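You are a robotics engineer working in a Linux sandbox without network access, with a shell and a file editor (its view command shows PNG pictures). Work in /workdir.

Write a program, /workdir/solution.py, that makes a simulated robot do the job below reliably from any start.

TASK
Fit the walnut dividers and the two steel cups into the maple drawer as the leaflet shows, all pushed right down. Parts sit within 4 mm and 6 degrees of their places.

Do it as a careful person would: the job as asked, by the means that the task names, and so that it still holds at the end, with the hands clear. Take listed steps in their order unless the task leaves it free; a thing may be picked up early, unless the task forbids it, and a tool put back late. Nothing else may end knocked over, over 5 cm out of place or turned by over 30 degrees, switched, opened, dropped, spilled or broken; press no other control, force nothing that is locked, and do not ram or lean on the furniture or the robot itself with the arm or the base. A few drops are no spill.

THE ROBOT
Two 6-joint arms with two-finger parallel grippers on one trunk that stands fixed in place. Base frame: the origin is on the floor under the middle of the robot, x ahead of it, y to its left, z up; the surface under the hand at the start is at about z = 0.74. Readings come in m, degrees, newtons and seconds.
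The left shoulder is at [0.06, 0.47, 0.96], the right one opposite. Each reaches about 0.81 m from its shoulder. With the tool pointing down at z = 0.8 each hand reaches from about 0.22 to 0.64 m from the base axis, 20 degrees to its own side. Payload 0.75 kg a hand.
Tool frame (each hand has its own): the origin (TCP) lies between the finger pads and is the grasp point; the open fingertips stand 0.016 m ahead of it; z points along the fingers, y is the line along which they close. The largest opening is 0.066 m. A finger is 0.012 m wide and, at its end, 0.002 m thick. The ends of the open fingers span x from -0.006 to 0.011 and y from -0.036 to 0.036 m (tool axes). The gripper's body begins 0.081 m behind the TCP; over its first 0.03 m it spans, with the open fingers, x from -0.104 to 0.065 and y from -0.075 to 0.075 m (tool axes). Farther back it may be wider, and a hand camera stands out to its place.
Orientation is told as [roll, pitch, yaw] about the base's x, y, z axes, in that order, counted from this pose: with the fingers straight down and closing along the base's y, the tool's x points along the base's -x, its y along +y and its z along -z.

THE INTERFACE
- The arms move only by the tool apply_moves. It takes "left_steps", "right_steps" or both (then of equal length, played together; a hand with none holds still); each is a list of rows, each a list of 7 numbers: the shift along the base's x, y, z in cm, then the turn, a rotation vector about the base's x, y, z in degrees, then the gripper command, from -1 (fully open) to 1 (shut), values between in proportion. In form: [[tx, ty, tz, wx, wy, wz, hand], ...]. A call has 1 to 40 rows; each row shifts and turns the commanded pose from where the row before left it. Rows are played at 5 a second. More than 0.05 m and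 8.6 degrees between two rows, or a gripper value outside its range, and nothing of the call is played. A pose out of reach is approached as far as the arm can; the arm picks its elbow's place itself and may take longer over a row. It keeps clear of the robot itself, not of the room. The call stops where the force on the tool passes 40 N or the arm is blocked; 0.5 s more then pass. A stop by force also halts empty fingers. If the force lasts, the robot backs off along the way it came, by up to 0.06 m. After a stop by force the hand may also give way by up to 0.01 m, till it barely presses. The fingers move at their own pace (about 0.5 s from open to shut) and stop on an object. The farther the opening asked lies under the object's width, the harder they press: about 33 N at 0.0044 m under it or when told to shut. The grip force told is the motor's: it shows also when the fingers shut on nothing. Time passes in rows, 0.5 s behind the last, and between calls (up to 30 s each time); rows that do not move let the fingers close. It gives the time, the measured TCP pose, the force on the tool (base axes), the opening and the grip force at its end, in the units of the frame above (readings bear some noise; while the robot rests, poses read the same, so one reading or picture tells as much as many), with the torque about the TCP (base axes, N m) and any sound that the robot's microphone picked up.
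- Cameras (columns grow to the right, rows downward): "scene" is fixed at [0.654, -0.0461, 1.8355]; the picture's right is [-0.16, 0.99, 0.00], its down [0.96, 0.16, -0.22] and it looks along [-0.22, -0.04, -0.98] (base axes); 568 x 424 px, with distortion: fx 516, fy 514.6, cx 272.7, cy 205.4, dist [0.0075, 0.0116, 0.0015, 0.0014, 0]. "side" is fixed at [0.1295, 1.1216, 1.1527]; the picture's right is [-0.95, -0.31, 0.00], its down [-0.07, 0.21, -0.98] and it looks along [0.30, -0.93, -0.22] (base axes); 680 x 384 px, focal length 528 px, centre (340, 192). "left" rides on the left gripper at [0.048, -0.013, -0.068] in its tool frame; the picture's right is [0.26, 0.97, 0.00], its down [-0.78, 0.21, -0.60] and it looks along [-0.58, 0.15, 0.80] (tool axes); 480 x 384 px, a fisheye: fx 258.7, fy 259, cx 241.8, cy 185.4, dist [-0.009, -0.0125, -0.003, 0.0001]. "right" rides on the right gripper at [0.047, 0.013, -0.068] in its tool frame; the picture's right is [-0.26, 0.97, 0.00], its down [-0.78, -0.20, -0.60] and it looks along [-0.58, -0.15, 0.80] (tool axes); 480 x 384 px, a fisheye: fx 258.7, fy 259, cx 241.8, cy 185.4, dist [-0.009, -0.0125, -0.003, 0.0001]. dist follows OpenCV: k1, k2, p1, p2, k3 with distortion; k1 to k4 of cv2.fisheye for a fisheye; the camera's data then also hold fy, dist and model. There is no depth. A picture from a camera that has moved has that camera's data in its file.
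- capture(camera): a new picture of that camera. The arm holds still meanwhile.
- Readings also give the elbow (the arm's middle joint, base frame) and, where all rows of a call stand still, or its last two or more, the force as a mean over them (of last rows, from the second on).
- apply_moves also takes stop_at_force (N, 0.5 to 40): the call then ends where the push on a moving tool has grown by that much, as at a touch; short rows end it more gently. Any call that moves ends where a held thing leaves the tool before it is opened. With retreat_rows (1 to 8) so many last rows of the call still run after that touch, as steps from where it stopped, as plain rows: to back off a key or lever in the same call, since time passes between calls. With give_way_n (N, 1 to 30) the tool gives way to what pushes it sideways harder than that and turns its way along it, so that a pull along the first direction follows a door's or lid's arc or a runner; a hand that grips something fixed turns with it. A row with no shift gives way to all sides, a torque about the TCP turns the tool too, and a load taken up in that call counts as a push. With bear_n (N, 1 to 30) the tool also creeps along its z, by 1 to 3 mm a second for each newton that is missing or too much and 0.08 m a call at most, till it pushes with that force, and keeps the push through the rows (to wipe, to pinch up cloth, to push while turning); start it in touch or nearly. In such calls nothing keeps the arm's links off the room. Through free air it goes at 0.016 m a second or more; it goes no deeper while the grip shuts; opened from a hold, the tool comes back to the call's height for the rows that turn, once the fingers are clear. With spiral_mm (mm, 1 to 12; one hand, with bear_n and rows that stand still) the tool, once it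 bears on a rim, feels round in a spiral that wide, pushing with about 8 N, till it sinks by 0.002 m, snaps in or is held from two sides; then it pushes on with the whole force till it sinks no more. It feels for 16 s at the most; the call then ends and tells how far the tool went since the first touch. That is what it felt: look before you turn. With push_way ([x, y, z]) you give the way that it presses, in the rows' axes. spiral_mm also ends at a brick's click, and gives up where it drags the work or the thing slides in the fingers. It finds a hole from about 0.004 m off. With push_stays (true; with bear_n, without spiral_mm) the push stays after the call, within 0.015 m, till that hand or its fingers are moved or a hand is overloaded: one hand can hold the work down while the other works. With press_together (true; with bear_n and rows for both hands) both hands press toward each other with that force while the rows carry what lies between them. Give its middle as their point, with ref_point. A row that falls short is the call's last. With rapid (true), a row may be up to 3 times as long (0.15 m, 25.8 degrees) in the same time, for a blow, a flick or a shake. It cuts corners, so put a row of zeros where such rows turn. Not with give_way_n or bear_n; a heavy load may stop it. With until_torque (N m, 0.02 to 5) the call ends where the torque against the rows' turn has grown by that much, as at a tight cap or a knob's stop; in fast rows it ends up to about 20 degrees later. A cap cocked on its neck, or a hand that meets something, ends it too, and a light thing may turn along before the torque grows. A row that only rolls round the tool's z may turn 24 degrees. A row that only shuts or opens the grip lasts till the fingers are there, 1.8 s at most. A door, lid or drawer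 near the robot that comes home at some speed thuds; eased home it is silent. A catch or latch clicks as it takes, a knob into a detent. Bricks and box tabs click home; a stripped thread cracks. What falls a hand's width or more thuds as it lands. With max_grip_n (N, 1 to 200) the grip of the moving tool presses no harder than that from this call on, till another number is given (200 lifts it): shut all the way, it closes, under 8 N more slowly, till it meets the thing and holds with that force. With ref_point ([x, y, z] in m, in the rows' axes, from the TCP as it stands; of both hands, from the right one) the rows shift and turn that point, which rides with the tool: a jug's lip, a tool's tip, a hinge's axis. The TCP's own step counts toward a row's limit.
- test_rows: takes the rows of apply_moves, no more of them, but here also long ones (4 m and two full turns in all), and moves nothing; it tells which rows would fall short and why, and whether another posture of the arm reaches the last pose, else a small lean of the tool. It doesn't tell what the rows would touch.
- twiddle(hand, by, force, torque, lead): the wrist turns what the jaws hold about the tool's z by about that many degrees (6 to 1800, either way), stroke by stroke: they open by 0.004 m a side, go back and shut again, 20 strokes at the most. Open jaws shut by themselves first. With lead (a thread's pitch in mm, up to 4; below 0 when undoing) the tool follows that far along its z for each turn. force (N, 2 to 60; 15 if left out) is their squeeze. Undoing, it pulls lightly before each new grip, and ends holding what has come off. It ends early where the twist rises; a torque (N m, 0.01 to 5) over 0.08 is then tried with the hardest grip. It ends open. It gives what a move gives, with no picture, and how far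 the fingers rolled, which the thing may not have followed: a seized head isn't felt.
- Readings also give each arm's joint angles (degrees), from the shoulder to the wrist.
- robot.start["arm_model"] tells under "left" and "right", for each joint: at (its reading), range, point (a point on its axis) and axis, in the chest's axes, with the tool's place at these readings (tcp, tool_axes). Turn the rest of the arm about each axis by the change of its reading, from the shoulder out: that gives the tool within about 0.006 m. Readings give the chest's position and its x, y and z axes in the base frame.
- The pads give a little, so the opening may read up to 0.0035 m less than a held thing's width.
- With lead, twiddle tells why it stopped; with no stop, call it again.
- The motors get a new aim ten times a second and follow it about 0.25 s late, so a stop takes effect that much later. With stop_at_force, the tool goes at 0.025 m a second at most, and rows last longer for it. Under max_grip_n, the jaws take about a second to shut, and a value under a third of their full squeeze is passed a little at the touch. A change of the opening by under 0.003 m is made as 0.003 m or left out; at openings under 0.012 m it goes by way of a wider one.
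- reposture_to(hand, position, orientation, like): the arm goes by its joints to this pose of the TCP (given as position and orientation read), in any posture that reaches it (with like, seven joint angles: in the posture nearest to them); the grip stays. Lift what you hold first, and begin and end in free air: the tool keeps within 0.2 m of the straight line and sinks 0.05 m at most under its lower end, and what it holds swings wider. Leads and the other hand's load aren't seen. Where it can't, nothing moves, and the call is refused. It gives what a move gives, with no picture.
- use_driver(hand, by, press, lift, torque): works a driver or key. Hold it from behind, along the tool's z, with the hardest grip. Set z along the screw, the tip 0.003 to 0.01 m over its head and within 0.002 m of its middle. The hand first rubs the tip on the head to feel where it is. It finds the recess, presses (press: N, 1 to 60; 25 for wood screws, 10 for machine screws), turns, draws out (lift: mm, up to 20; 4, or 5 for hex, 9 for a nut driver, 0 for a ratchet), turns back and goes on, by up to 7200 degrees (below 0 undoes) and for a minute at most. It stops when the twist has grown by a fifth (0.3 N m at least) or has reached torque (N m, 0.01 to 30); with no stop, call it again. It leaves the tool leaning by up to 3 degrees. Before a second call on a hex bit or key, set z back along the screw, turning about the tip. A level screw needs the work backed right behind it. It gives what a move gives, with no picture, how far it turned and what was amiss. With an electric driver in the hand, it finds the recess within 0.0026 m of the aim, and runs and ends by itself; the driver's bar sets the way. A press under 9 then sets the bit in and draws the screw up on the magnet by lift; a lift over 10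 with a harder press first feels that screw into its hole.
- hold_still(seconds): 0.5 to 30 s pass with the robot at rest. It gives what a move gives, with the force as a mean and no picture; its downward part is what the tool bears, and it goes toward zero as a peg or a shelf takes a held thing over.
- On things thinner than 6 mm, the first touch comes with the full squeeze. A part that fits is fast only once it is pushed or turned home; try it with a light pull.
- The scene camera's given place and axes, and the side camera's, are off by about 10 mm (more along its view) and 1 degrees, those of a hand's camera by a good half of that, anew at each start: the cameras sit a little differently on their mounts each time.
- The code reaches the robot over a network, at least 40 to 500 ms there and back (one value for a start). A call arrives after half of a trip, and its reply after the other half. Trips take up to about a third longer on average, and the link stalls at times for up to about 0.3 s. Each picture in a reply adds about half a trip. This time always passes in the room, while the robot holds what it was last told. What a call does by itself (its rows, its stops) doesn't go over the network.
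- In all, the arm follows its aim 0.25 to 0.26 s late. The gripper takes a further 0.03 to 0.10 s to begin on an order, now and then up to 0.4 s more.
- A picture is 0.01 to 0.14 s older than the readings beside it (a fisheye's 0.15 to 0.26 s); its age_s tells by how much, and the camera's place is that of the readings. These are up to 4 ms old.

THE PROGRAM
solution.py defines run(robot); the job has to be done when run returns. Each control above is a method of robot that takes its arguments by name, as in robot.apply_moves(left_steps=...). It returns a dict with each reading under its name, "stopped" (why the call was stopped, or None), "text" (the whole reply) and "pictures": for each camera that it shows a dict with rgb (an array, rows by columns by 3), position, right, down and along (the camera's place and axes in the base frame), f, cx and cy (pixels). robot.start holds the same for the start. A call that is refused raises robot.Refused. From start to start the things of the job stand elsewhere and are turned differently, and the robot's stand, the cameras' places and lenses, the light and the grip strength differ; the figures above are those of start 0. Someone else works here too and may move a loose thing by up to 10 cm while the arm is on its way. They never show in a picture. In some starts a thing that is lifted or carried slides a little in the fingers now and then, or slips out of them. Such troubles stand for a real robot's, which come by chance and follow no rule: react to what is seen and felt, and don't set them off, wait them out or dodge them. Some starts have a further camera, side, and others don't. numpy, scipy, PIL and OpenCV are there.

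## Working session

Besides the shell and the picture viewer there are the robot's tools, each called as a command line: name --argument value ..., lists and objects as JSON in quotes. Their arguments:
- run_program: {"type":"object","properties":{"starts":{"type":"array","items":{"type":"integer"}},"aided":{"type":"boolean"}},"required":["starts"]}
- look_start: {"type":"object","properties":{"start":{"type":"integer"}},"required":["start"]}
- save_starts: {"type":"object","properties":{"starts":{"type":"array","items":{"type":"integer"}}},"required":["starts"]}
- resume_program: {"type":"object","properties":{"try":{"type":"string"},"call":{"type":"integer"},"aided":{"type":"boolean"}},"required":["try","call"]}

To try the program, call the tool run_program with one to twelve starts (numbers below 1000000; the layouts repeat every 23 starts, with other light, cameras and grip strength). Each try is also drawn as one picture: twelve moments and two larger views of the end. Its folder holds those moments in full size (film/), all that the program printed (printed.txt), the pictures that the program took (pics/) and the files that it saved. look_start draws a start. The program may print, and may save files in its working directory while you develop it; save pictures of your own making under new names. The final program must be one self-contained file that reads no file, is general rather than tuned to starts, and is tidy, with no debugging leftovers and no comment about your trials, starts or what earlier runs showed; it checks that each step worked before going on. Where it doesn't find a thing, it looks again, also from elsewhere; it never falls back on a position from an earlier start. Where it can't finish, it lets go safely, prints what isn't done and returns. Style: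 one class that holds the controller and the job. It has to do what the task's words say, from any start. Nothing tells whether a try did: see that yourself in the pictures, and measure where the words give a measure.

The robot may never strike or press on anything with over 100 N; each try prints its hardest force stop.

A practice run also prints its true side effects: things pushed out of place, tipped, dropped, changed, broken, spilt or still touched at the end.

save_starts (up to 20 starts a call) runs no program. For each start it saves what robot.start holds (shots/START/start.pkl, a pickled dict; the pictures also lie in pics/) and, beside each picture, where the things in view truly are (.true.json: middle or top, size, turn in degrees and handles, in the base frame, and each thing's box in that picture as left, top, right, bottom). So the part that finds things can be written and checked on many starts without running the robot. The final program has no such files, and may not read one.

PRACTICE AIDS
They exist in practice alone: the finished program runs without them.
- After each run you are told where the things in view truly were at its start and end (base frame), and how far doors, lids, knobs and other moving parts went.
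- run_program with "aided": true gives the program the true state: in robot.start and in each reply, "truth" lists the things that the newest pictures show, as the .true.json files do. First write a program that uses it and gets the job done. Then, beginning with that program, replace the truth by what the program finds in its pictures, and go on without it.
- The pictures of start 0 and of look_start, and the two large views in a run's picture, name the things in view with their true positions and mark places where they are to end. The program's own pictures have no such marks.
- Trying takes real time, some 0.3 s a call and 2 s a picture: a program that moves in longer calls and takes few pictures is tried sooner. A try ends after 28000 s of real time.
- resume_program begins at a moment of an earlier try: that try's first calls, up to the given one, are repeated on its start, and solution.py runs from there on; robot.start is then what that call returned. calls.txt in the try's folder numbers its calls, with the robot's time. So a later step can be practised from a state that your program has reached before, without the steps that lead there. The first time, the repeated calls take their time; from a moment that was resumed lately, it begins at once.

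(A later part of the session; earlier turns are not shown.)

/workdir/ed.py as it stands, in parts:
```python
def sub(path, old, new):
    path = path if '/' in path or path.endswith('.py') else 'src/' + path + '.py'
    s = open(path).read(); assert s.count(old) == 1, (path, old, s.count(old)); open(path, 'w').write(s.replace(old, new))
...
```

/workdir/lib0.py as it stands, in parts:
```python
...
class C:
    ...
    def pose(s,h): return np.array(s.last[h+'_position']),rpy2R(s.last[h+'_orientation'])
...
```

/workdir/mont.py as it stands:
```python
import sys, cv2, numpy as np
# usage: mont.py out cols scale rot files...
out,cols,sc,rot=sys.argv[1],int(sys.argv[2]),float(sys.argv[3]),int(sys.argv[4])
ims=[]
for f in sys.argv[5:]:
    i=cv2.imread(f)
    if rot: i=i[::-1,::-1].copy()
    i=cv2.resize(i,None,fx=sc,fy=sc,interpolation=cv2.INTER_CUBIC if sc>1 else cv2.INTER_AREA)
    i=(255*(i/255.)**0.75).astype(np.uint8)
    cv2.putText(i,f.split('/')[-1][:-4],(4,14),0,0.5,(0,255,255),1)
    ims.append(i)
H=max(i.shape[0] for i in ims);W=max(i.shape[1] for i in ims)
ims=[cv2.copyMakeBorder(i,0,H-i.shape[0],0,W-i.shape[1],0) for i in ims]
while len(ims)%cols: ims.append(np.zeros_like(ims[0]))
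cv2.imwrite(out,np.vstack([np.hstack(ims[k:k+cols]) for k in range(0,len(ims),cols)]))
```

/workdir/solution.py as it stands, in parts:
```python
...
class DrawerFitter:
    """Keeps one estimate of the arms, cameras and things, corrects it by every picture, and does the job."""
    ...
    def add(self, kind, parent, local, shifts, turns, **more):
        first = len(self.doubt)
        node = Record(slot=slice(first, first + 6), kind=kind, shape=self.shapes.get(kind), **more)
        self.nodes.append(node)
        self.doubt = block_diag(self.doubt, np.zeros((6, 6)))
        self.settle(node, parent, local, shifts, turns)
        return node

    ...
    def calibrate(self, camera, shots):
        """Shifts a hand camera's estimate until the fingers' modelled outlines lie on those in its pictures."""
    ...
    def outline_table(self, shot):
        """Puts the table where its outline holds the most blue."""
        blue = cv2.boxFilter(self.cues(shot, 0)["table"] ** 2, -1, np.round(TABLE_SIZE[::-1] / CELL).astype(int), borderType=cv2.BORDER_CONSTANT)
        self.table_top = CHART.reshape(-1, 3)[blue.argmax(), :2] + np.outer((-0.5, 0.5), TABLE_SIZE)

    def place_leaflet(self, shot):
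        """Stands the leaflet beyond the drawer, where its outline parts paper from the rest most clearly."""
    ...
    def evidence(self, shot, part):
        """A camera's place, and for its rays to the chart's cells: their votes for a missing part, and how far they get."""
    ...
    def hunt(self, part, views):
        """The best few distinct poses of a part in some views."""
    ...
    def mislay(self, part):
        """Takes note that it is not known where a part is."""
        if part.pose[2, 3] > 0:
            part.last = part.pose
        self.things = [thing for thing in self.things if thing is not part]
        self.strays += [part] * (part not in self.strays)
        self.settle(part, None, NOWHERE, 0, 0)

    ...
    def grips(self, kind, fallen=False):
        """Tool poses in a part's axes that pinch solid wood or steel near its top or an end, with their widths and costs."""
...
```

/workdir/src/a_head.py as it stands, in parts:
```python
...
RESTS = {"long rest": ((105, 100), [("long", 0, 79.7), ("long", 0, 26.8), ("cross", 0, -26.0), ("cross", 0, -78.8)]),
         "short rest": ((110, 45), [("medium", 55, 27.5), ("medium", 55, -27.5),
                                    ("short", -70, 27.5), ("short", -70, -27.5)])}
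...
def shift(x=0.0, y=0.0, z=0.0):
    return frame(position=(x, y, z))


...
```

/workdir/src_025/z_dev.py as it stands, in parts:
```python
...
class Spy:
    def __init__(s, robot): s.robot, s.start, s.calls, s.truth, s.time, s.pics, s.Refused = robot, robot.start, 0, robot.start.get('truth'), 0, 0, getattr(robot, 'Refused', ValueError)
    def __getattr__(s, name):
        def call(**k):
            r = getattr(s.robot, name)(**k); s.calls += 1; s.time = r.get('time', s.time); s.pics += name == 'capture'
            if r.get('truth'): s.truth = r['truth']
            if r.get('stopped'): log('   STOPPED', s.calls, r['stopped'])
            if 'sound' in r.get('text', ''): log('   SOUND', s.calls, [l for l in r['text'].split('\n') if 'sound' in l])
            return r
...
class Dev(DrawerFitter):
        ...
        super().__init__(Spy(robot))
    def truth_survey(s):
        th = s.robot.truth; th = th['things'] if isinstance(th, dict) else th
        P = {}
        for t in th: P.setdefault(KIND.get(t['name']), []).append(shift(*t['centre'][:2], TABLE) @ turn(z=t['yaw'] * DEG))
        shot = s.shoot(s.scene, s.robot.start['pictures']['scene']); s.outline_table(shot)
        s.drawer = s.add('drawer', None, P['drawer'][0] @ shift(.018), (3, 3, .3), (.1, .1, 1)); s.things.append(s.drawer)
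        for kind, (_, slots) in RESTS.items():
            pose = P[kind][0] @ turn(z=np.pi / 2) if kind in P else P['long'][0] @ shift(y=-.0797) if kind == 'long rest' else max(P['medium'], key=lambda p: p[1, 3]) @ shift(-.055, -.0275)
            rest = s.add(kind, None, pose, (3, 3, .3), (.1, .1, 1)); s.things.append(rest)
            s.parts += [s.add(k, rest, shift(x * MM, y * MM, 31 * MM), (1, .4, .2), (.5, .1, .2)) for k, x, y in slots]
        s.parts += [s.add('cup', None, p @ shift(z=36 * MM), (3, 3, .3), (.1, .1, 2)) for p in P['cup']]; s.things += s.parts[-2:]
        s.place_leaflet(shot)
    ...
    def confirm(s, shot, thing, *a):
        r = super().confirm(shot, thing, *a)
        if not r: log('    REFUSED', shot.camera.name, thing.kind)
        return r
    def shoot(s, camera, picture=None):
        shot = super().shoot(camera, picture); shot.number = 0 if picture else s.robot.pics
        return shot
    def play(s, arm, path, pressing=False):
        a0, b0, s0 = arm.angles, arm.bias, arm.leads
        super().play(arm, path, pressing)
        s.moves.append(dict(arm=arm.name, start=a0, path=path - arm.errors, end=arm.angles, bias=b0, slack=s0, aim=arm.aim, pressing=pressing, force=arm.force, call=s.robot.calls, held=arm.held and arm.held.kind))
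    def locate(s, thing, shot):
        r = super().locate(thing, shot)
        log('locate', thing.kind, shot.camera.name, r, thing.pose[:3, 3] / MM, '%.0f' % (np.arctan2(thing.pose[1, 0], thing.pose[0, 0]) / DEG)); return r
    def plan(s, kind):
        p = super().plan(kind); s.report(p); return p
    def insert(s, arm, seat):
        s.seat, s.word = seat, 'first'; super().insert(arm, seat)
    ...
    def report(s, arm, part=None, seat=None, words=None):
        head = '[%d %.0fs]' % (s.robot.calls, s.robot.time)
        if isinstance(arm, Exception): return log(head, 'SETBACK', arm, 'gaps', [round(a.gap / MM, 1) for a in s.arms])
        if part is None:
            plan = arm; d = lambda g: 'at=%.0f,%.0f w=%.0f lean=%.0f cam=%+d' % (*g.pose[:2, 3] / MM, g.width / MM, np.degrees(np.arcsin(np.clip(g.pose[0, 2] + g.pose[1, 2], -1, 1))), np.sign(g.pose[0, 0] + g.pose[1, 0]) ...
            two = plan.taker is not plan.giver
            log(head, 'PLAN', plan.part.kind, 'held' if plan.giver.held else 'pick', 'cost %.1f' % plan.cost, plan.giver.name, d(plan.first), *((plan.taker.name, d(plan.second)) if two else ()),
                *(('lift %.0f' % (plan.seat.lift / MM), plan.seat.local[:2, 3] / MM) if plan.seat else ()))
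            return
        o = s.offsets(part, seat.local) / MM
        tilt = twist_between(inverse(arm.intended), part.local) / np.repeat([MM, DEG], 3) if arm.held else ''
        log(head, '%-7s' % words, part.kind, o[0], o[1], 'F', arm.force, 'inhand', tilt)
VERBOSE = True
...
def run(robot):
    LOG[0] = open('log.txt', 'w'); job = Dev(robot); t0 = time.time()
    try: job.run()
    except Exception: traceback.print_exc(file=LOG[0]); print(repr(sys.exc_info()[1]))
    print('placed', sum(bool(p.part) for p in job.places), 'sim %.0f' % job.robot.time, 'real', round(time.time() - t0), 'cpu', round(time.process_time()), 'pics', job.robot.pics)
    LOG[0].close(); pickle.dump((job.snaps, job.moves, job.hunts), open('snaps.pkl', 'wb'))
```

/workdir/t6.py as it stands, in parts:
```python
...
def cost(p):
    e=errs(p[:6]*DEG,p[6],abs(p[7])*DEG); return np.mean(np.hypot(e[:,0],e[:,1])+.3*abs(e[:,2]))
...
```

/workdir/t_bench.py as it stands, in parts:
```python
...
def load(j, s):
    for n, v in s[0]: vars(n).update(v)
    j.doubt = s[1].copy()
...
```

```bash
cd /workdir && python - <<'E'
from ed import *
sub('z_dev',"s.pics += name == 'capture'","s.pics += name == 'capture'; s.last = r if name == 'apply_moves' else getattr(s, 'last', None)")
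sub('z_dev',"force=arm.force,","force=s.force(arm),")
sub('z_dev',"'F', arm.force,","'F', s.force(arm),")
sub('z_dev',"    def truth_survey(s):","    def force(s, arm): return np.array(s.robot.last[arm.name + '_wrist_force'])\n    def truth_survey(s):")
sub('z_dev',"s.time, s.pics, s.Refused = robot, robot.start, 0, robot.start.get('truth'), 0, 0,","s.time, s.pics, s.last, s.Refused = robot, robot.start, 0, robot.start.get('truth'), 0, 0, None,")
E
cat > final.sh <<'E'
#!/bin/bash
cd /workdir && { cat src/a_head.py; echo; cat src/[b-y]_*.py; printf '\n\ndef run(robot):\n    DrawerFitter(robot).run()\n'; } > solution.py && python -c "import solution"
E
chmod +x final.sh; ./build.sh; cat src_024/[a-y]_*.py src_024/z_dev.py > tmp/old_solution.py
cat > t_same.py <<'E'
import sys, pickle, importlib, numpy as np
sys.path.insert(0,'tmp')
outs=[]
for name in ('old_solution','solution'):
    m=importlib.import_module(name); m.VERBOSE=False; out=[]
    for s in (6,22):
        st=pickle.load(open(f'shots/{s}/start.pkl','rb'))
        class R: start=st
        j=m.DrawerFitter(R); shot=j.shoot(j.scene,st['pictures']['scene']); j.outline_table(shot)
        for kind in ('drawer',*m.RESTS,'cup','cup'):
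            t=j.add(kind,None,m.NOWHERE,0,0)
            if kind=='drawer': j.drawer=t
            elif kind=='cup': j.parts.append(t)
            else: j.parts+=[j.add(e,t,m.shift(x*m.MM,y*m.MM,31*m.MM),(1,.4,.2),(.5,.1,.2)) for e,x,y in m.RESTS[kind][1]]
            out.append(j.locate(t,shot))
            if kind=='drawer': j.place_leaflet(shot)
        for a in j.arms:
            sh=j.shoot(a.camera,st['pictures'][a.name]); j.calibrate(a.camera,[sh]); out+= [sh.clear.sum(), j.confirm(sh,j.drawer)]
        out+=[x for n in j.nodes for x in n.pose.ravel()]
        for k in ('long','short','cup'):
            g=j.grips(k,True); out+=[len(g),g.cost.sum(),g.pose.sum()]
            try: p=j.plan(k); out+=[p.cost,*p.first.pose.ravel()]
            except m.Setback: out+=[-1]
        p=j.parts[-1]; j.mislay(p); out+=list(np.ravel(j.hunt(p,[j.evidence(shot,p)])))
    outs.append(np.array(out,float)); print(name,len(out))
print(np.abs(outs[0]-outs[1]).max())
E
export OMP_NUM_THREADS=1 OPENBLAS_NUM_THREADS=1; (python t_same.py &  python t_mock.py 22 | cut -c1-400; wait)
```

```text
22 sim 828 pics 224 cpu 61 |lo:r r0.3/0(25,28)|lo:r r1.4/0(25,25) DRAW|cr:r r0.1/0(25,25)|cr:r >l11.8/None >r8.3/None r3.6/10(20,25)|me:l l0.5/0(25,25)|me:l l2.6/5(31,20)|sh:l >r8.7/None r2.8/5(31,29)|sh:l >r6.5/None r2.5/10(25,25)|cuw:l l1.1/0(20,25)|cu:l >r5.5/None r1.6/5(31,28)
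old_solution 970
solution 970
0.0
```

```bash
cd /workdir && ./final.sh && python - <<'E'
import ast,re,collections
src=open('solution.py').read(); t=ast.parse(src)
names=collections.Counter(re.findall(r'[A-Za-z_]\w*',src))
defs=set()
for n in ast.walk(t):
    if isinstance(n,(ast.FunctionDef,ast.ClassDef)): defs.add(n.name)
    if isinstance(n,ast.Name) and isinstance(n.ctx,ast.Store): defs.add(n.id)
    if isinstance(n,ast.alias): defs.add(n.asname or n.name)
print('once:',[d for d in defs if names[d]<2])
for f in ast.walk(t):
    if isinstance(f,ast.FunctionDef):
        st={n.id for n in ast.walk(f) if isinstance(n,ast.Name) and isinstance(n.ctx,ast.Store)}|{a.arg for a in f.args.args}
        ld={n.id for n in ast.walk(f) if isinstance(n,ast.Name) and isinstance(n.ctx,ast.Load)}
        if st-ld-{'_'}: print(f.name,st-ld)
import builtins, solution
for n in ast.walk(t):
    if isinstance(n,ast.Name) and isinstance(n.ctx,ast.Load) and n.id not in defs and not hasattr(builtins,n.id) and not any(n.id==a.arg for f in ast.walk(t) if isinstance(f,(ast.FunctionDef,ast.Lambda)) for a in f.args.args+[x for x in (f.args.kwarg,f.args.vararg) if x]): print('undefined',n.id,n.lineno)
print(len(src.split('\n')), max(map(len,src.split('\n'))))
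E
grep -n -B4 -A3 "^class DrawerFitter" solution.py; tail -22 solution.py; grep -n "print(\|open(" solution.py; sed -n 28,58p solution.py
```

```text
once: ['__init__']
sightings {'score'}
undefined failure 1598
undefined refusal 920
undefined setback 1588
1607 120
297-MEETINGS = np.array([shift(x, y, TABLE + z) @ turn(y=-tip * DEG) @ turn(z=yaw * DEG) for x, y, z, tip, yaw in
298-                     product((0.36, 0.42), (-0.06, 0, 0.06), (0.17, 0.22), (0, 25), range(0, 360, 20))])
299-
300-
301:class DrawerFitter:
302-    """Keeps one estimate of the arms, cameras and things, corrects it by every picture, and does the job."""
303-
304-    def __init__(self, robot):
                (self.recover if troubled else self.advance)(place.kind)
                troubled = False
            except Setback as setback:
                print(f"{setback}; looking again")
                tries[stage] += 1
                troubled = True

    def run(self):
        try:
            self.survey()
            self.fit_all()
        except Failure as failure:
            missing = ", ".join(NAMES[place.kind] for place in self.places if not place.part)
            print(f"Stopped because {failure}. Not fitted: {missing}.")
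        for step, arm in product((self.set_down, self.park), self.arms):
            if step == self.park or arm.held:
                with suppress(Failure):
                    step(arm)


def run(robot):
    DrawerFitter(robot).run()
1495:                print(f"the {NAMES[arm.held.kind]} has left the {arm.name} hand")
1588:                print(f"{setback}; looking again")
1598:            print(f"Stopped because {failure}. Not fitted: {missing}.")
         "long rest": "rest of the long dividers", "short rest": "rest of the short dividers"}
WEIGHTS = {"long": 1.2, "cross": 0.5, "medium": 0.2, "short": 0.15, "cup": 1.0}
# The leaflet's steps: kind, u, v, turn in degrees, and the heights over its seat at which the part meets an edge.
PLACES = [("long", 0, LONG_V[0], 0, [65.5]), ("long", 0, LONG_V[1], 0, [65.5]),
          ("cross", CROSS_U, 0, 90, [65.5, 50, 24]), ("cross", -CROSS_U, 0, 90, [65.5, 50, 24]),
          ("medium", SHORT_U, 68.6, 90, [65.5, 50]), ("medium", -SHORT_U, 68.6, 90, [65.5, 50]),
          ("short", SHORT_U, -15.3, 90, [50]), ("short", -SHORT_U, -83.9, 90, [65.5, 50]),
          ("cup", 123.3, -83.4, 0, [65.5, 50]), ("cup", -123.3, -83.4, 0, [65.5, 50])]
# The rests: half length and half width, and the dividers that stand on each.
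RESTS = {"long rest": ((105, 100), [("long", 0, 79.7), ("long", 0, 26.8), ("cross", 0, -26.0), ("cross", 0, -78.8)]),
         "short rest": ((110, 45), [("medium", 55, 27.5), ("medium", 55, -27.5),
                                    ("short", -70, 27.5), ("short", -70, -27.5)])}

# The chart: a grid of points at the table's height, on which things are searched for.
CELL = 3 * MM
CHART = np.stack(np.meshgrid(np.arange(0.12, 0.96, CELL), np.arange(-0.69, 0.69, CELL), [TABLE], indexing="ij"),
                 -1)[:, :, 0]

JOINT_AXES = np.eye(3)[[2, 1, 1, 2, 1, 2]]
JOINT_RANGE = np.array([[-100, -60, 16, -120, 15, -168], [100, 76, 155, 120, 120, 168]]) * DEG
# Each joint's friction, and what it gains in friction and in sag for a metre of the hand's leverage.
FRICTION = np.array([0.085, 0.03, 0.34, 0.15, 0.14, 0.12]) * DEG
DRAG = np.array([0, 1.65, 0, 0, 0, 0]) * DEG
SAG = np.array([0, 2.67, 0.96, 2.76, 3.68, 0]) * DEG
FULL_GAP = 66 * MM
HOVER = 32 * MM
FLARE = 6 * MM  # How far down the mouths of grooves and notches are wider than the rest.
GRIP = np.dtype([("pose", float, (4, 4)), ("width", float), ("cost", float)])


class Failure(Exception):
```

run_program --starts '[299,300,301,302,303,304,305,306,307,308,309,310]'

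```text
start 299: the program ran to its end; ended at 1104 s after 513 calls; force stops 0; side effects: none; picture: runs/025_start299/film.png
truly, at the start (base frame, m): maple drawer middle [0.466, -0.067, 0.79], turned -89.0 degrees; long divider middle [0.533, -0.327, 0.771], turned -2.0 degrees; notched cross divider middle [0.53, -0.433, 0.771], turned -2.0 degrees; medium divider middle [0.511, 0.224, 0.771], turned 1.0 degrees; short divider middle [0.386, 0.222, 0.771], turned 1.0 degrees; square steel cup middle [0.615, 0.2, 0.776], turned 164.0 degrees; long divider middle [0.532, -0.38, 0.771], turned -2.0 degrees; notched cross divider middle [0.528, -0.486, 0.771], turned -2.0 degrees; medium divider middle [0.51, 0.279, 0.771], turned 1.0 degrees; short divider middle [0.385, 0.277, 0.771], turned 1.0 degrees; square steel cup middle [0.643, 0.295, 0.776], turned -162.0 degrees
truly, at the end (base frame, m): maple drawer middle [0.468, -0.072, 0.79], turned -88.0 degrees; long divider middle [0.419, -0.091, 0.774], turned -88.0 degrees; notched cross divider middle [0.465, 0.002, 0.774], turned 2.0 degrees; medium divider middle [0.538, -0.116, 0.774], turned -178.0 degrees; short divider middle [0.384, -0.062, 0.774], turned -178.0 degrees; square steel cup middle [0.381, 0.032, 0.785], turned 93.0 degrees; long divider middle [0.487, -0.088, 0.774], turned 92.0 degrees; notched cross divider middle [0.472, -0.18, 0.774], turned 2.0 degrees; medium divider middle [0.536, -0.056, 0.774], turned -178.0 degrees; short divider middle [0.454, -0.119, 0.774], turned 2.0 degrees; square steel cup middle [0.389, -0.215, 0.785], turned -178.0 degrees
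the right arm was stopped: stopped in row 5 (right hand): the held thing left the tool; the commanded pose is now the measured one; looking again
the long divider has left the right hand

start 300: the program ran to its end; ended at 980 s after 473 calls; force stops 0; side effects: none; picture: runs/025_start300/film.png
truly, at the start (base frame, m): maple drawer middle [0.437, 0.091, 0.79], turned -88.0 degrees; long divider middle [0.465, -0.158, 0.771], turned 3.0 degrees; notched cross divider middle [0.471, -0.264, 0.771], turned 3.0 degrees; medium divider middle [0.472, 0.34, 0.771], turned -4.0 degrees; short divider middle [0.348, 0.349, 0.771], turned -4.0 degrees; square steel cup middle [0.596, 0.337, 0.776], turned -102.0 degrees; long divider middle [0.468, -0.211, 0.771], turned 3.0 degrees; notched cross divider middle [0.474, -0.316, 0.771], turned 3.0 degrees; medium divider middle [0.476, 0.395, 0.771], turned -4.0 degrees; short divider middle [0.352, 0.404, 0.771], turned -4.0 degrees; square steel cup middle [0.678, 0.469, 0.776], turned -74.0 degrees; short divider rest middle [0.419, 0.371, 0.749], turned -94.0 degrees; long divider rest middle [0.469, -0.238, 0.749], turned -87.0 degrees; drawer leaflet middle [0.751, 0.036, 0.873], turned -87.0 degrees
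truly, at the end (base frame, m): maple drawer middle [0.437, 0.091, 0.79], turned -88.0 degrees; long divider middle [0.457, 0.075, 0.774], turned 92.0 degrees; notched cross divider middle [0.44, -0.017, 0.774], turned 2.0 degrees; medium divider middle [0.507, 0.046, 0.774], turned 2.0 degrees; short divider middle [0.353, 0.102, 0.774], turned -178.0 degrees; square steel cup middle [0.351, 0.196, 0.785], turned 91.0 degrees; long divider middle [0.389, 0.073, 0.774], turned 92.0 degrees; notched cross divider middle [0.435, 0.165, 0.774], turned 2.0 degrees; medium divider middle [0.506, 0.106, 0.774], turned 2.0 degrees; short divider middle [0.425, 0.043, 0.774], turned -178.0 degrees; square steel cup middle [0.358, -0.05, 0.785], turned -88.0 degrees; short divider rest middle [0.419, 0.371, 0.749], turned -94.0 degrees
the left arm was stopped: stopped in row 9 (left hand): the held thing left the tool; the commanded pose is now the measured one; looking again
the short divider has left the left hand

start 301: the program ran to its end; ended at 1065 s after 491 calls; force stops 0; side effects: none; picture: runs/025_start301/film.png
truly, at the start (base frame, m): maple drawer middle [0.486, -0.037, 0.79], turned -87.0 degrees; long divider middle [0.487, -0.286, 0.771], turned 2.0 degrees; notched cross divider middle [0.491, -0.392, 0.771], turned 2.0 degrees; medium divider middle [0.475, 0.23, 0.771], turned -3.0 degrees; short divider middle [0.35, 0.235, 0.771], turned -3.0 degrees; square steel cup middle [0.729, 0.168, 0.776], turned 60.0 degrees; long divider middle [0.489, -0.339, 0.771], turned 2.0 degrees; notched cross divider middle [0.493, -0.445, 0.771], turned 2.0 degrees; medium divider middle [0.477, 0.284, 0.771], turned -3.0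 degrees; short divider middle [0.352, 0.29, 0.771], turned -3.0 degrees; square steel cup middle [0.675, 0.262, 0.776], turned 161.0 degrees; short divider rest middle [0.421, 0.259, 0.749], turned -93.0 degrees
truly, at the end (base frame, m): maple drawer middle [0.486, -0.037, 0.79], turned -87.0 degrees; long divider middle [0.439, -0.056, 0.774], turned 93.0 degrees; notched cross divider middle [0.482, 0.038, 0.774], turned 4.0 degrees; medium divider middle [0.558, -0.079, 0.774], turned -177.0 degrees; short divider middle [0.401, -0.029, 0.774], turned -176.0 degrees; square steel cup middle [0.396, 0.064, 0.785], turned 92.0 degrees; long divider middle [0.506, -0.052, 0.774], turned -87.0 degrees; notched cross divider middle [0.493, -0.144, 0.774], turned 3.0 degrees; medium divider middle [0.554, -0.019, 0.774], turned 3.0 degrees; short divider middle [0.474, -0.084, 0.774], turned 3.0 degrees; square steel cup middle [0.412, -0.181, 0.785], turned 94.0 degrees

start 302: the program ran to its end; ended at 1249 s after 502 calls; force stops 0; side effects: none; picture: runs/025_start302/film.png
truly, at the start (base frame, m): maple drawer middle [0.501, 0.003, 0.79], turned -91.0 degrees; long divider middle [0.477, -0.278, 0.771], turned 1.0 degrees; notched cross divider middle [0.478, -0.384, 0.771], turned 1.0 degrees; medium divider middle [0.503, 0.239, 0.771], turned 1.0 degrees; short divider middle [0.378, 0.237, 0.771], turned 1.0 degrees; square steel cup middle [0.624, 0.241, 0.776], turned -12.0 degrees; long divider middle [0.477, -0.331, 0.771], turned 1.0 degrees; notched cross divider middle [0.479, -0.437, 0.771], turned 1.0 degrees; medium divider middle [0.502, 0.294, 0.771], turned 1.0 degrees; short divider middle [0.377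, 0.292, 0.771], turned 1.0 degrees; square steel cup middle [0.632, 0.339, 0.776], turned 120.0 degrees
truly, at the end (base frame, m): maple drawer middle [0.501, 0.002, 0.79], turned -91.0 degrees; long divider middle [0.452, -0.014, 0.774], turned -91.0 degrees; notched cross divider middle [0.499, -0.106, 0.774], turned -1.0 degrees; medium divider middle [0.57, 0.014, 0.774], turned 0.0 degrees; short divider middle [0.418, 0.017, 0.774], turned -2.0 degrees; square steel cup middle [0.42, 0.11, 0.785], turned -90.0 degrees; long divider middle [0.52, -0.016, 0.774], turned -91.0 degrees; notched cross divider middle [0.502, 0.076, 0.774], turned -1.0 degrees; medium divider middle [0.569, -0.046, 0.774], turned 179.0 degrees; short divider middle [0.486, -0.045, 0.774], turned 179.0 degrees; square steel cup middle [0.416, -0.136, 0.785], turned -3.0 degrees
the right arm was stopped: stopped in row 5 (right hand): the held thing left the tool; the commanded pose is now the measured one; looking again
the notched cross divider has left the right hand

start 303: the program ran to its end; ended at 992 s after 444 calls; force stops 0; side effects: none; picture: runs/025_start303/film.png
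truly, at the start (base frame, m): maple drawer middle [0.473, 0.059, 0.79], turned -90.0 degrees; long divider middle [0.459, -0.22, 0.771], turned -4.0 degrees; notched cross divider middle [0.452, -0.326, 0.771], turned -4.0 degrees; medium divider middle [0.464, 0.311, 0.771], turned -18.0 degrees; short divider middle [0.345, 0.35, 0.771], turned -18.0 degrees; square steel cup middle [0.592, 0.303, 0.776], turned -113.0 degrees; long divider middle [0.456, -0.273, 0.771], turned -4.0 degrees; notched cross divider middle [0.449, -0.379, 0.771], turned -4.0 degrees; medium divider middle [0.481, 0.363, 0.771], turned -18.0 degrees; short divider middle [0.362, 0.402, 0.771], turned -18.0 degrees; square steel cup middle [0.683, 0.288, 0.776], turned -125.0 degrees; long divider rest middle [0.454, -0.3, 0.749], turned -94.0 degrees; short divider rest middle [0.42, 0.354, 0.749], turned -108.0 degrees
truly, at the end (base frame, m): maple drawer middle [0.473, 0.059, 0.79], turned -90.0 degrees; long divider middle [0.493, 0.042, 0.774], turned 90.0 degrees; notched cross divider middle [0.474, -0.05, 0.774], turned 0.0 degrees; medium divider middle [0.542, 0.072, 0.774], turned -180.0 degrees; short divider middle [0.389, 0.071, 0.774], turned -180.0 degrees; square steel cup middle [0.389, 0.165, 0.785], turned 1.0 degrees; long divider middle [0.425, 0.042, 0.774], turned -90.0 degrees; notched cross divider middle [0.473, 0.133, 0.774], turned 0.0 degrees; medium divider middle [0.542, 0.012, 0.774], turned -180.0 degrees; short divider middle [0.459, 0.011, 0.774], turned -180.0 degrees; square steel cup middle [0.39, -0.081, 0.785], turned -179.0 degrees; short divider rest middle [0.42, 0.355, 0.749], turned -108.0 degrees
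the right arm was stopped: stopped in row 6 (right hand): the held thing left the tool; the commanded pose is now the measured one; looking again
the long divider has left the right hand
the steel cup is not where it should be; looking again
the steel cup is not where it should be; looking again

start 304: the program ran to its end; ended at 1066 s after 445 calls; force stops 0; side effects: none; picture: runs/025_start304/film.png
truly, at the start (base frame, m): maple drawer middle [0.389, 0.06, 0.79], turned -92.0 degrees; long divider middle [0.422, -0.181, 0.771], turned 3.0 degrees; notched cross divider middle [0.427, -0.287, 0.771], turned 3.0 degrees; medium divider middle [0.445, 0.292, 0.771], turned 0.0 degrees; short divider middle [0.32, 0.292, 0.771], turned 0.0 degrees; square steel cup middle [0.569, 0.305, 0.776], turned -27.0 degrees; long divider middle [0.425, -0.234, 0.771], turned 3.0 degrees; notched cross divider middle [0.43, -0.34, 0.771], turned 3.0 degrees; medium divider middle [0.445, 0.347, 0.771], turned 0.0 degrees; short divider middle [0.32, 0.347, 0.771], turned 0.0 degrees; square steel cup middle [0.559, 0.397, 0.776], turned -90.0 degrees; short divider rest middle [0.39, 0.32, 0.749], turned -90.0 degrees; long divider rest middle [0.426, -0.261, 0.749], turned -87.0 degrees; drawer leaflet middle [0.728, 0.025, 0.873], turned -90.0 degrees
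truly, at the end (base frame, m): maple drawer middle [0.389, 0.06, 0.79], turned -92.0 degrees; long divider middle [0.34, 0.045, 0.774], turned -92.0 degrees; notched cross divider middle [0.385, -0.048, 0.774], turned -2.0 degrees; medium divider middle [0.458, 0.07, 0.774], turned 178.0 degrees; short divider middle [0.374, 0.013, 0.774], turned 177.0 degrees; square steel cup middle [0.302, -0.076, 0.785], turned -92.0 degrees; long divider middle [0.408, 0.042, 0.774], turned -92.0 degrees; notched cross divider middle [0.392, 0.134, 0.774], turned -2.0 degrees; medium divider middle [0.456, 0.01, 0.774], turned 178.0 degrees; short divider middle [0.308, 0.076, 0.774], turned -2.0 degrees; square steel cup middle [0.31, 0.17, 0.785], turned 88.0 degrees; short divider rest middle [0.39, 0.319, 0.749], turned -90.0 degrees

start 305: the program ran to its end; ended at 1232 s after 478 calls; force stops 0; side effects: none; picture: runs/025_start305/film.png
truly, at the start (base frame, m): maple drawer middle [0.423, 0.043, 0.79], turned 93.0 degrees; long divider middle [0.436, -0.206, 0.771], turned 5.0 degrees; notched cross divider middle [0.446, -0.311, 0.771], turned 5.0 degrees; medium divider middle [0.429, 0.296, 0.771], turned -34.0 degrees; short divider middle [0.324, 0.365, 0.771], turned -34.0 degrees; square steel cup middle [0.562, 0.292, 0.776], turned -90.0 degrees; long divider middle [0.441, -0.259, 0.771], turned 5.0 degrees; notched cross divider middle [0.451, -0.364, 0.771], turned 5.0 degrees; medium divider middle [0.459, 0.342, 0.771], turned -34.0 degrees; short divider middle [0.355, 0.411, 0.771], turned -34.0 degrees; square steel cup middle [0.622, 0.379, 0.776], turned 161.0 degrees; short divider rest middle [0.398, 0.349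, 0.749], turned -124.0 degrees; long divider rest middle [0.444, -0.285, 0.749], turned -85.0 degrees; drawer leaflet middle [0.706, 0.083, 0.873], turned -89.0 degrees
truly, at the end (base frame, m): maple drawer middle [0.423, 0.043, 0.79], turned 93.0 degrees; long divider middle [0.471, 0.062, 0.774], turned 93.0 degrees; notched cross divider middle [0.417, 0.151, 0.774], turned -177.0 degrees; medium divider middle [0.352, 0.086, 0.774], turned -177.0 degrees; short divider middle [0.507, 0.034, 0.774], turned -176.0 degrees; square steel cup middle [0.802, 0.319, 0.769], turned -126.0 degrees; long divider middle [0.403, 0.059, 0.774], turned -87.0 degrees; notched cross divider middle [0.427, -0.031, 0.774], turned -177.0 degrees; medium divider middle [0.356, 0.026, 0.774], turned 3.0 degrees; short divider middle [0.435, 0.091, 0.774], turned -178.0 degrees; square steel cup middle [0.498, 0.187, 0.785], turned -177.0 degrees; short divider rest middle [0.398, 0.349, 0.749], turned -124.0 degrees
the left arm was stopped: stopped in row 8 (left hand): the held thing left the tool; the commanded pose is now the measured one; looking again
the steel cup has left the left hand
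no hand can bring the steel cup to its place; looking again
Stopped because a steel cup that was dropped or moved was not found. Not fitted: steel cup.

start 306: the program ran to its end; ended at 1010 s after 456 calls; force stops 0; side effects: none; picture: runs/025_start306/film.png
truly, at the start (base frame, m): maple drawer middle [0.417, 0.009, 0.79], turned -92.0 degrees; long divider middle [0.457, -0.276, 0.771], turned -3.0 degrees; notched cross divider middle [0.452, -0.382, 0.771], turned -3.0 degrees; medium divider middle [0.456, 0.244, 0.771], turned -6.0 degrees; short divider middle [0.332, 0.257, 0.771], turned -6.0 degrees; square steel cup middle [0.595, 0.265, 0.776], turned -98.0 degrees; long divider middle [0.454, -0.329, 0.771], turned -3.0 degrees; notched cross divider middle [0.449, -0.435, 0.771], turned -3.0 degrees; medium divider middle [0.462, 0.299, 0.771], turned -6.0 degrees; short divider middle [0.337, 0.312, 0.771], turned -6.0 degrees; square steel cup middle [0.477, 0.39, 0.776], turned 6.0 degrees; short divider rest middle [0.404, 0.277, 0.749], turned -96.0 degrees
truly, at the end (base frame, m): maple drawer middle [0.417, 0.009, 0.79], turned -92.0 degrees; long divider middle [0.435, -0.009, 0.774], turned -92.0 degrees; notched cross divider middle [0.412, -0.099, 0.774], turned -3.0 degrees; medium divider middle [0.486, 0.019, 0.774], turned 177.0 degrees; short divider middle [0.334, 0.025, 0.774], turned -2.0 degrees; square steel cup middle [0.338, 0.119, 0.785], turned 88.0 degrees; long divider middle [0.367, -0.006, 0.774], turned -92.0 degrees; notched cross divider middle [0.42, 0.083, 0.774], turned -2.0 degrees; medium divider middle [0.483, -0.041, 0.774], turned -3.0 degrees; short divider middle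 [0.4, -0.038, 0.774], turned 178.0 degrees; square steel cup middle [0.329, -0.126, 0.785], turned 178.0 degrees

start 307: the program ran to its end; ended at 940 s after 447 calls; force stops 0; side effects: none; picture: runs/025_start307/film.png
truly, at the start (base frame, m): maple drawer middle [0.459, 0.0, 0.79], turned -88.0 degrees; long divider middle [0.424, -0.248, 0.771], turned -6.0 degrees; notched cross divider middle [0.412, -0.353, 0.771], turned -6.0 degrees; medium divider middle [0.441, 0.241, 0.771], turned 8.0 degrees; short divider middle [0.317, 0.225, 0.771], turned 8.0 degrees; square steel cup middle [0.564, 0.313, 0.776], turned -48.0 degrees; long divider middle [0.418, -0.3, 0.771], turned -6.0 degrees; notched cross divider middle [0.406, -0.406, 0.771], turned -6.0 degrees; medium divider middle [0.434, 0.296, 0.771], turned 8.0 degrees; short divider middle [0.31, 0.279, 0.771], turned 8.0 degrees; square steel cup middle [0.474, 0.381, 0.776], turned 67.0 degrees; short divider rest middle [0.383, 0.261, 0.749], turned -82.0 degrees; long divider rest middle [0.415, -0.327, 0.749], turned -96.0 degrees
truly, at the end (base frame, m): maple drawer middle [0.459, 0.0, 0.79], turned -88.0 degrees; long divider middle [0.479, -0.016, 0.774], turned -88.0 degrees; notched cross divider middle [0.463, -0.108, 0.774], turned 2.0 degrees; medium divider middle [0.527, 0.015, 0.774], turned -178.0 degrees; short divider middle [0.376, 0.01, 0.774], turned 1.0 degrees; square steel cup middle [0.373, 0.104, 0.785], turned -178.0 degrees; long divider middle [0.411, -0.018, 0.774], turned -88.0 degrees; notched cross divider middle [0.457, 0.074, 0.774], turned 2.0 degrees; medium divider middle [0.53, -0.045, 0.774], turned -178.0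 degrees; short divider middle [0.446, -0.048, 0.774], turned -178.0 degrees; square steel cup middle [0.381, -0.142, 0.785], turned 91.0 degrees

start 308: the program ran to its end; ended at 1273 s after 474 calls; force stops 0; side effects: none; picture: runs/025_start308/film.png
truly, at the start (base frame, m): maple drawer middle [0.445, -0.007, 0.79], turned -84.0 degrees; long divider middle [0.459, -0.262, 0.771], turned -8.0 degrees; notched cross divider middle [0.444, -0.367, 0.771], turned -8.0 degrees; medium divider middle [0.481, 0.233, 0.771], turned 1.0 degrees; short divider middle [0.356, 0.231, 0.771], turned 1.0 degrees; square steel cup middle [0.676, 0.287, 0.776], turned -59.0 degrees; long divider middle [0.451, -0.314, 0.771], turned -8.0 degrees; notched cross divider middle [0.437, -0.419, 0.771], turned -8.0 degrees; medium divider middle [0.48, 0.288, 0.771], turned 1.0 degrees; short divider middle [0.355, 0.286, 0.771], turned 1.0 degrees; square steel cup middle [0.506, 0.363, 0.776], turned 101.0 degrees; short divider rest middle [0.426, 0.259, 0.749], turned -89.0 degrees; long divider rest middle [0.448, -0.341, 0.749], turned -98.0 degrees
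truly, at the end (base frame, m): maple drawer middle [0.445, -0.007, 0.79], turned -84.0 degrees; long divider middle [0.466, -0.022, 0.774], turned -84.0 degrees; notched cross divider middle [0.457, -0.115, 0.774], turned 6.0 degrees; medium divider middle [0.513, 0.014, 0.774], turned 6.0 degrees; short divider middle [0.36, -0.003, 0.774], turned 7.0 degrees; square steel cup middle [0.379, -0.154, 0.785], turned -83.0 degrees; long divider middle [0.399, -0.029, 0.774], turned -84.0 degrees; notched cross divider middle [0.438, 0.067, 0.774], turned 6.0 degrees; medium divider middle [0.519, -0.046, 0.774], turned -174.0 degrees; short divider middle [0.435, -0.055, 0.774], turned -174.0 degrees; square steel cup middle [0.352, 0.09, 0.785], turned -84.0 degrees
the steel cup is not where it should be; looking again

start 309: the program ran to its end; ended at 517 s after 221 calls; force stops 0; side effects: none; picture: runs/025_start309/film.png
truly, at the start (base frame, m): maple drawer middle [0.443, -0.062, 0.79], turned -96.0 degrees; long divider middle [0.512, -0.322, 0.771], turned 5.0 degrees; notched cross divider middle [0.521, -0.428, 0.771], turned 5.0 degrees; medium divider middle [0.51, 0.186, 0.771], turned 0.0 degrees; short divider middle [0.385, 0.185, 0.771], turned 0.0 degrees; square steel cup middle [0.616, 0.192, 0.776], turned -93.0 degrees; long divider middle [0.517, -0.375, 0.771], turned 5.0 degrees; notched cross divider middle [0.526, -0.481, 0.771], turned 5.0 degrees; medium divider middle [0.509, 0.241, 0.771], turned 0.0 degrees; short divider middle [0.384, 0.24, 0.771], turned 0.0 degrees; square steel cup middle [0.678, 0.301, 0.776], turned 94.0 degrees; long divider rest middle [0.519, -0.402, 0.749], turned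 -85.0 degrees
truly, at the end (base frame, m): maple drawer middle [0.443, -0.061, 0.79], turned -96.0 degrees; long divider middle [0.393, -0.073, 0.774], turned -96.0 degrees; notched cross divider middle [0.432, -0.169, 0.774], turned -6.0 degrees; medium divider middle [0.509, 0.186, 0.771], turned 0.0 degrees; short divider middle [0.596, 0.282, 0.765], turned -60.0 degrees; square steel cup middle [0.616, 0.192, 0.776], turned -93.0 degrees; long divider middle [0.461, -0.08, 0.774], turned -96.0 degrees; notched cross divider middle [0.453, 0.013, 0.774], turned -6.0 degrees; medium divider middle [0.509, 0.241, 0.771], turned 0.0 degrees; short divider middle [0.384, 0.241, 0.771], turned 0.0 degrees; square steel cup middle [0.678, 0.301, 0.776], turned 94.0 degrees
the medium divider is not where it should be; looking again
the medium divider is not where it should be; looking again
Stopped because the rest of the short dividers was not found. Not fitted: medium divider, medium divider, short divider, short divider, steel cup, steel cup.

start 310: the program ran to its end; ended at 1173 s after 456 calls; force stops 0; side effects: none; picture: runs/025_start310/film.png
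truly, at the start (base frame, m): maple drawer middle [0.469, 0.048, 0.79], turned 98.0 degrees; long divider middle [0.463, -0.224, 0.771], turned -5.0 degrees; notched cross divider middle [0.455, -0.33, 0.771], turned -5.0 degrees; medium divider middle [0.496, 0.287, 0.771], turned -4.0 degrees; short divider middle [0.372, 0.295, 0.771], turned -4.0 degrees; square steel cup middle [0.647, 0.3, 0.776], turned 7.0 degrees; long divider middle [0.459, -0.277, 0.771], turned -5.0 degrees; notched cross divider middle [0.45, -0.383, 0.771], turned -5.0 degrees; medium divider middle [0.5, 0.342, 0.771], turned -4.0 degrees; short divider middle [0.375, 0.349, 0.771], turned -4.0 degrees; square steel cup middle [0.609, 0.421, 0.776], turned -174.0 degrees; short divider rest middle [0.443, 0.318, 0.749], turned -94.0 degrees; long divider rest middle [0.457, -0.304, 0.749], turned -95.0 degrees
truly, at the end (base frame, m): maple drawer middle [0.469, 0.048, 0.79], turned 98.0 degrees; long divider middle [0.449, 0.062, 0.774], turned 98.0 degrees; notched cross divider middle [0.455, 0.155, 0.774], turned -172.0 degrees; medium divider middle [0.396, 0.085, 0.774], turned -172.0 degrees; short divider middle [0.478, 0.096, 0.774], turned 8.0 degrees; square steel cup middle [0.532, 0.197, 0.785], turned 97.0 degrees; long divider middle [0.515, 0.071, 0.774], turned 98.0 degrees; notched cross divider middle [0.479, -0.026, 0.774], turned -172.0 degrees; medium divider middle [0.404, 0.026, 0.774], turned 8.0 degrees; short divider middle [0.553, 0.046, 0.774], turned -172.0 degrees; square steel cup middle [0.565, -0.046, 0.785], turned 98.0 degrees
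```

```bash
cd /workdir; ls runs/025_start309 runs/025_start309/film; ls runs/025_start309/pics | grep png | tail -22; tail -25 runs/025_start309/calls.txt | cut -c1-170
```

```text
runs/025_start309:
calls.txt
film
film.png
pics
printed.txt
solution.py

runs/025_start309/film:
00_0s.png
01_14s.png
02_24s.png
03_59s.png
04_95s.png
05_130s.png
06_177s.png
07_232s.png
08_298s.png
09_377s.png
10_448s.png
11_517s.png
197_left.png
198_right.png
200_left.png
201_right.png
203_left.png
204_right.png
209_left.png
210_right.png
213_left.png
215_left.png
218_left.png
221_left.png
229_right.png
231_left.png
232_scene.png
235_right.png
238_left.png
239_scene.png
240_scene.png
242_right.png
244_right.png
248_right.png
197 415.7 s capture
198 424.1 s apply_moves
199 424.3 s capture
200 424.8 s capture
201 431.1 s apply_moves
202 439.0 s apply_moves
203 439.1 s capture
204 447.6 s apply_moves
205 447.7 s capture
206 448.2 s capture
207 450.7 s capture
208 461.5 s apply_moves
209 461.7 s capture
210 469.5 s apply_moves
211 469.7 s capture
212 480.8 s apply_moves
213 482.4 s apply_moves
214 482.6 s capture
215 490.9 s apply_moves
216 493.8 s apply_moves
217 495.1 s apply_moves
218 496.9 s apply_moves
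219 504.6 s apply_moves
220 513.4 s apply_moves
221 517.0 s apply_moves
```

View /workdir/runs/025_start309/film.png

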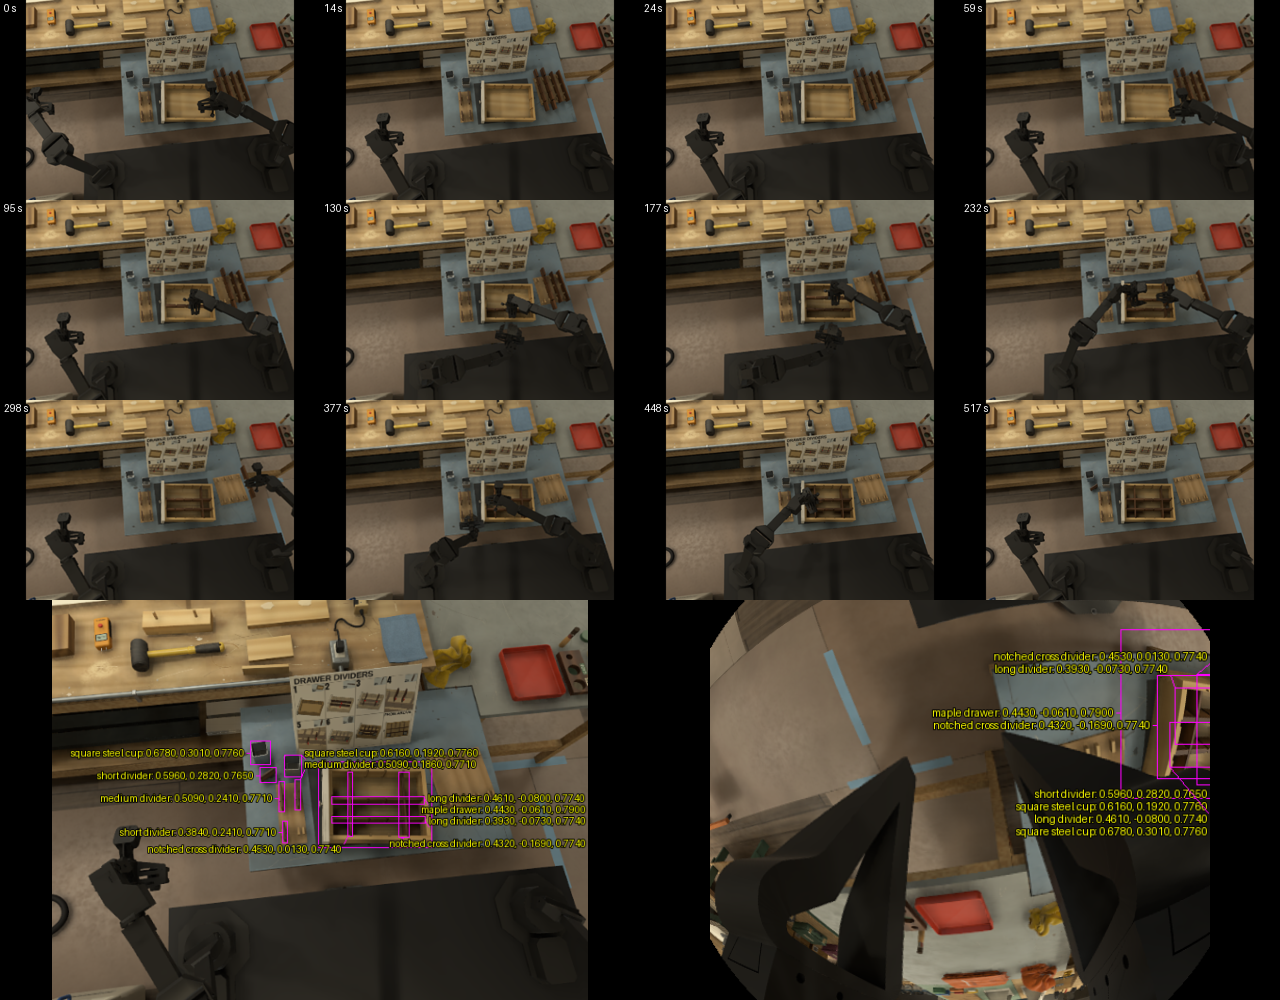

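```bash
cd /workdir && ls runs/025_start309/pics | grep png | tail -40 | tr '\n' ' '; echo; sed -n 170,200p runs/025_start309/calls.txt | tr '\n' ';'; P=runs/025_start309/pics; python mont.py tmp/m.png 3 1.1 0 $P/006_scene.png $(ls $P/*_scene.png | tail -5)
```

```text
159_left.png 160_right.png 164_right.png 166_right.png 168_right.png 171_right.png 178_left.png 179_right.png 181_left.png 182_right.png 184_left.png 185_right.png 187_left.png 188_right.png 191_left.png 192_right.png 194_left.png 195_right.png 197_left.png 198_right.png 200_left.png 201_right.png 203_left.png 204_right.png 209_left.png 210_right.png 213_left.png 215_left.png 218_left.png 221_left.png 229_right.png 231_left.png 232_scene.png 235_right.png 238_left.png 239_scene.png 240_scene.png 242_right.png 244_right.png 248_right.png 
170 352.0 s apply_moves;171 352.2 s capture;172 352.4 s capture;173 354.2 s apply_moves;174 354.3 s capture;175 354.6 s capture;176 356.5 s apply_moves;177 358.2 s apply_moves;178 359.5 s apply_moves;179 359.6 s capture;180 359.9 s capture;181 365.2 s apply_moves;182 373.0 s apply_moves;183 373.2 s capture;184 375.0 s apply_moves;185 375.2 s capture;186 377.1 s apply_moves;187 377.2 s capture;188 379.2 s apply_moves;189 380.9 s apply_moves;190 381.0 s capture;191 392.6 s apply_moves;192 395.4 s apply_moves;193 404.5 s apply_moves;194 406.4 s apply_moves;195 407.6 s apply_moves;196 415.5 s apply_moves;197 415.7 s capture;198 424.1 s apply_moves;199 424.3 s capture;200 424.8 s capture;
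```

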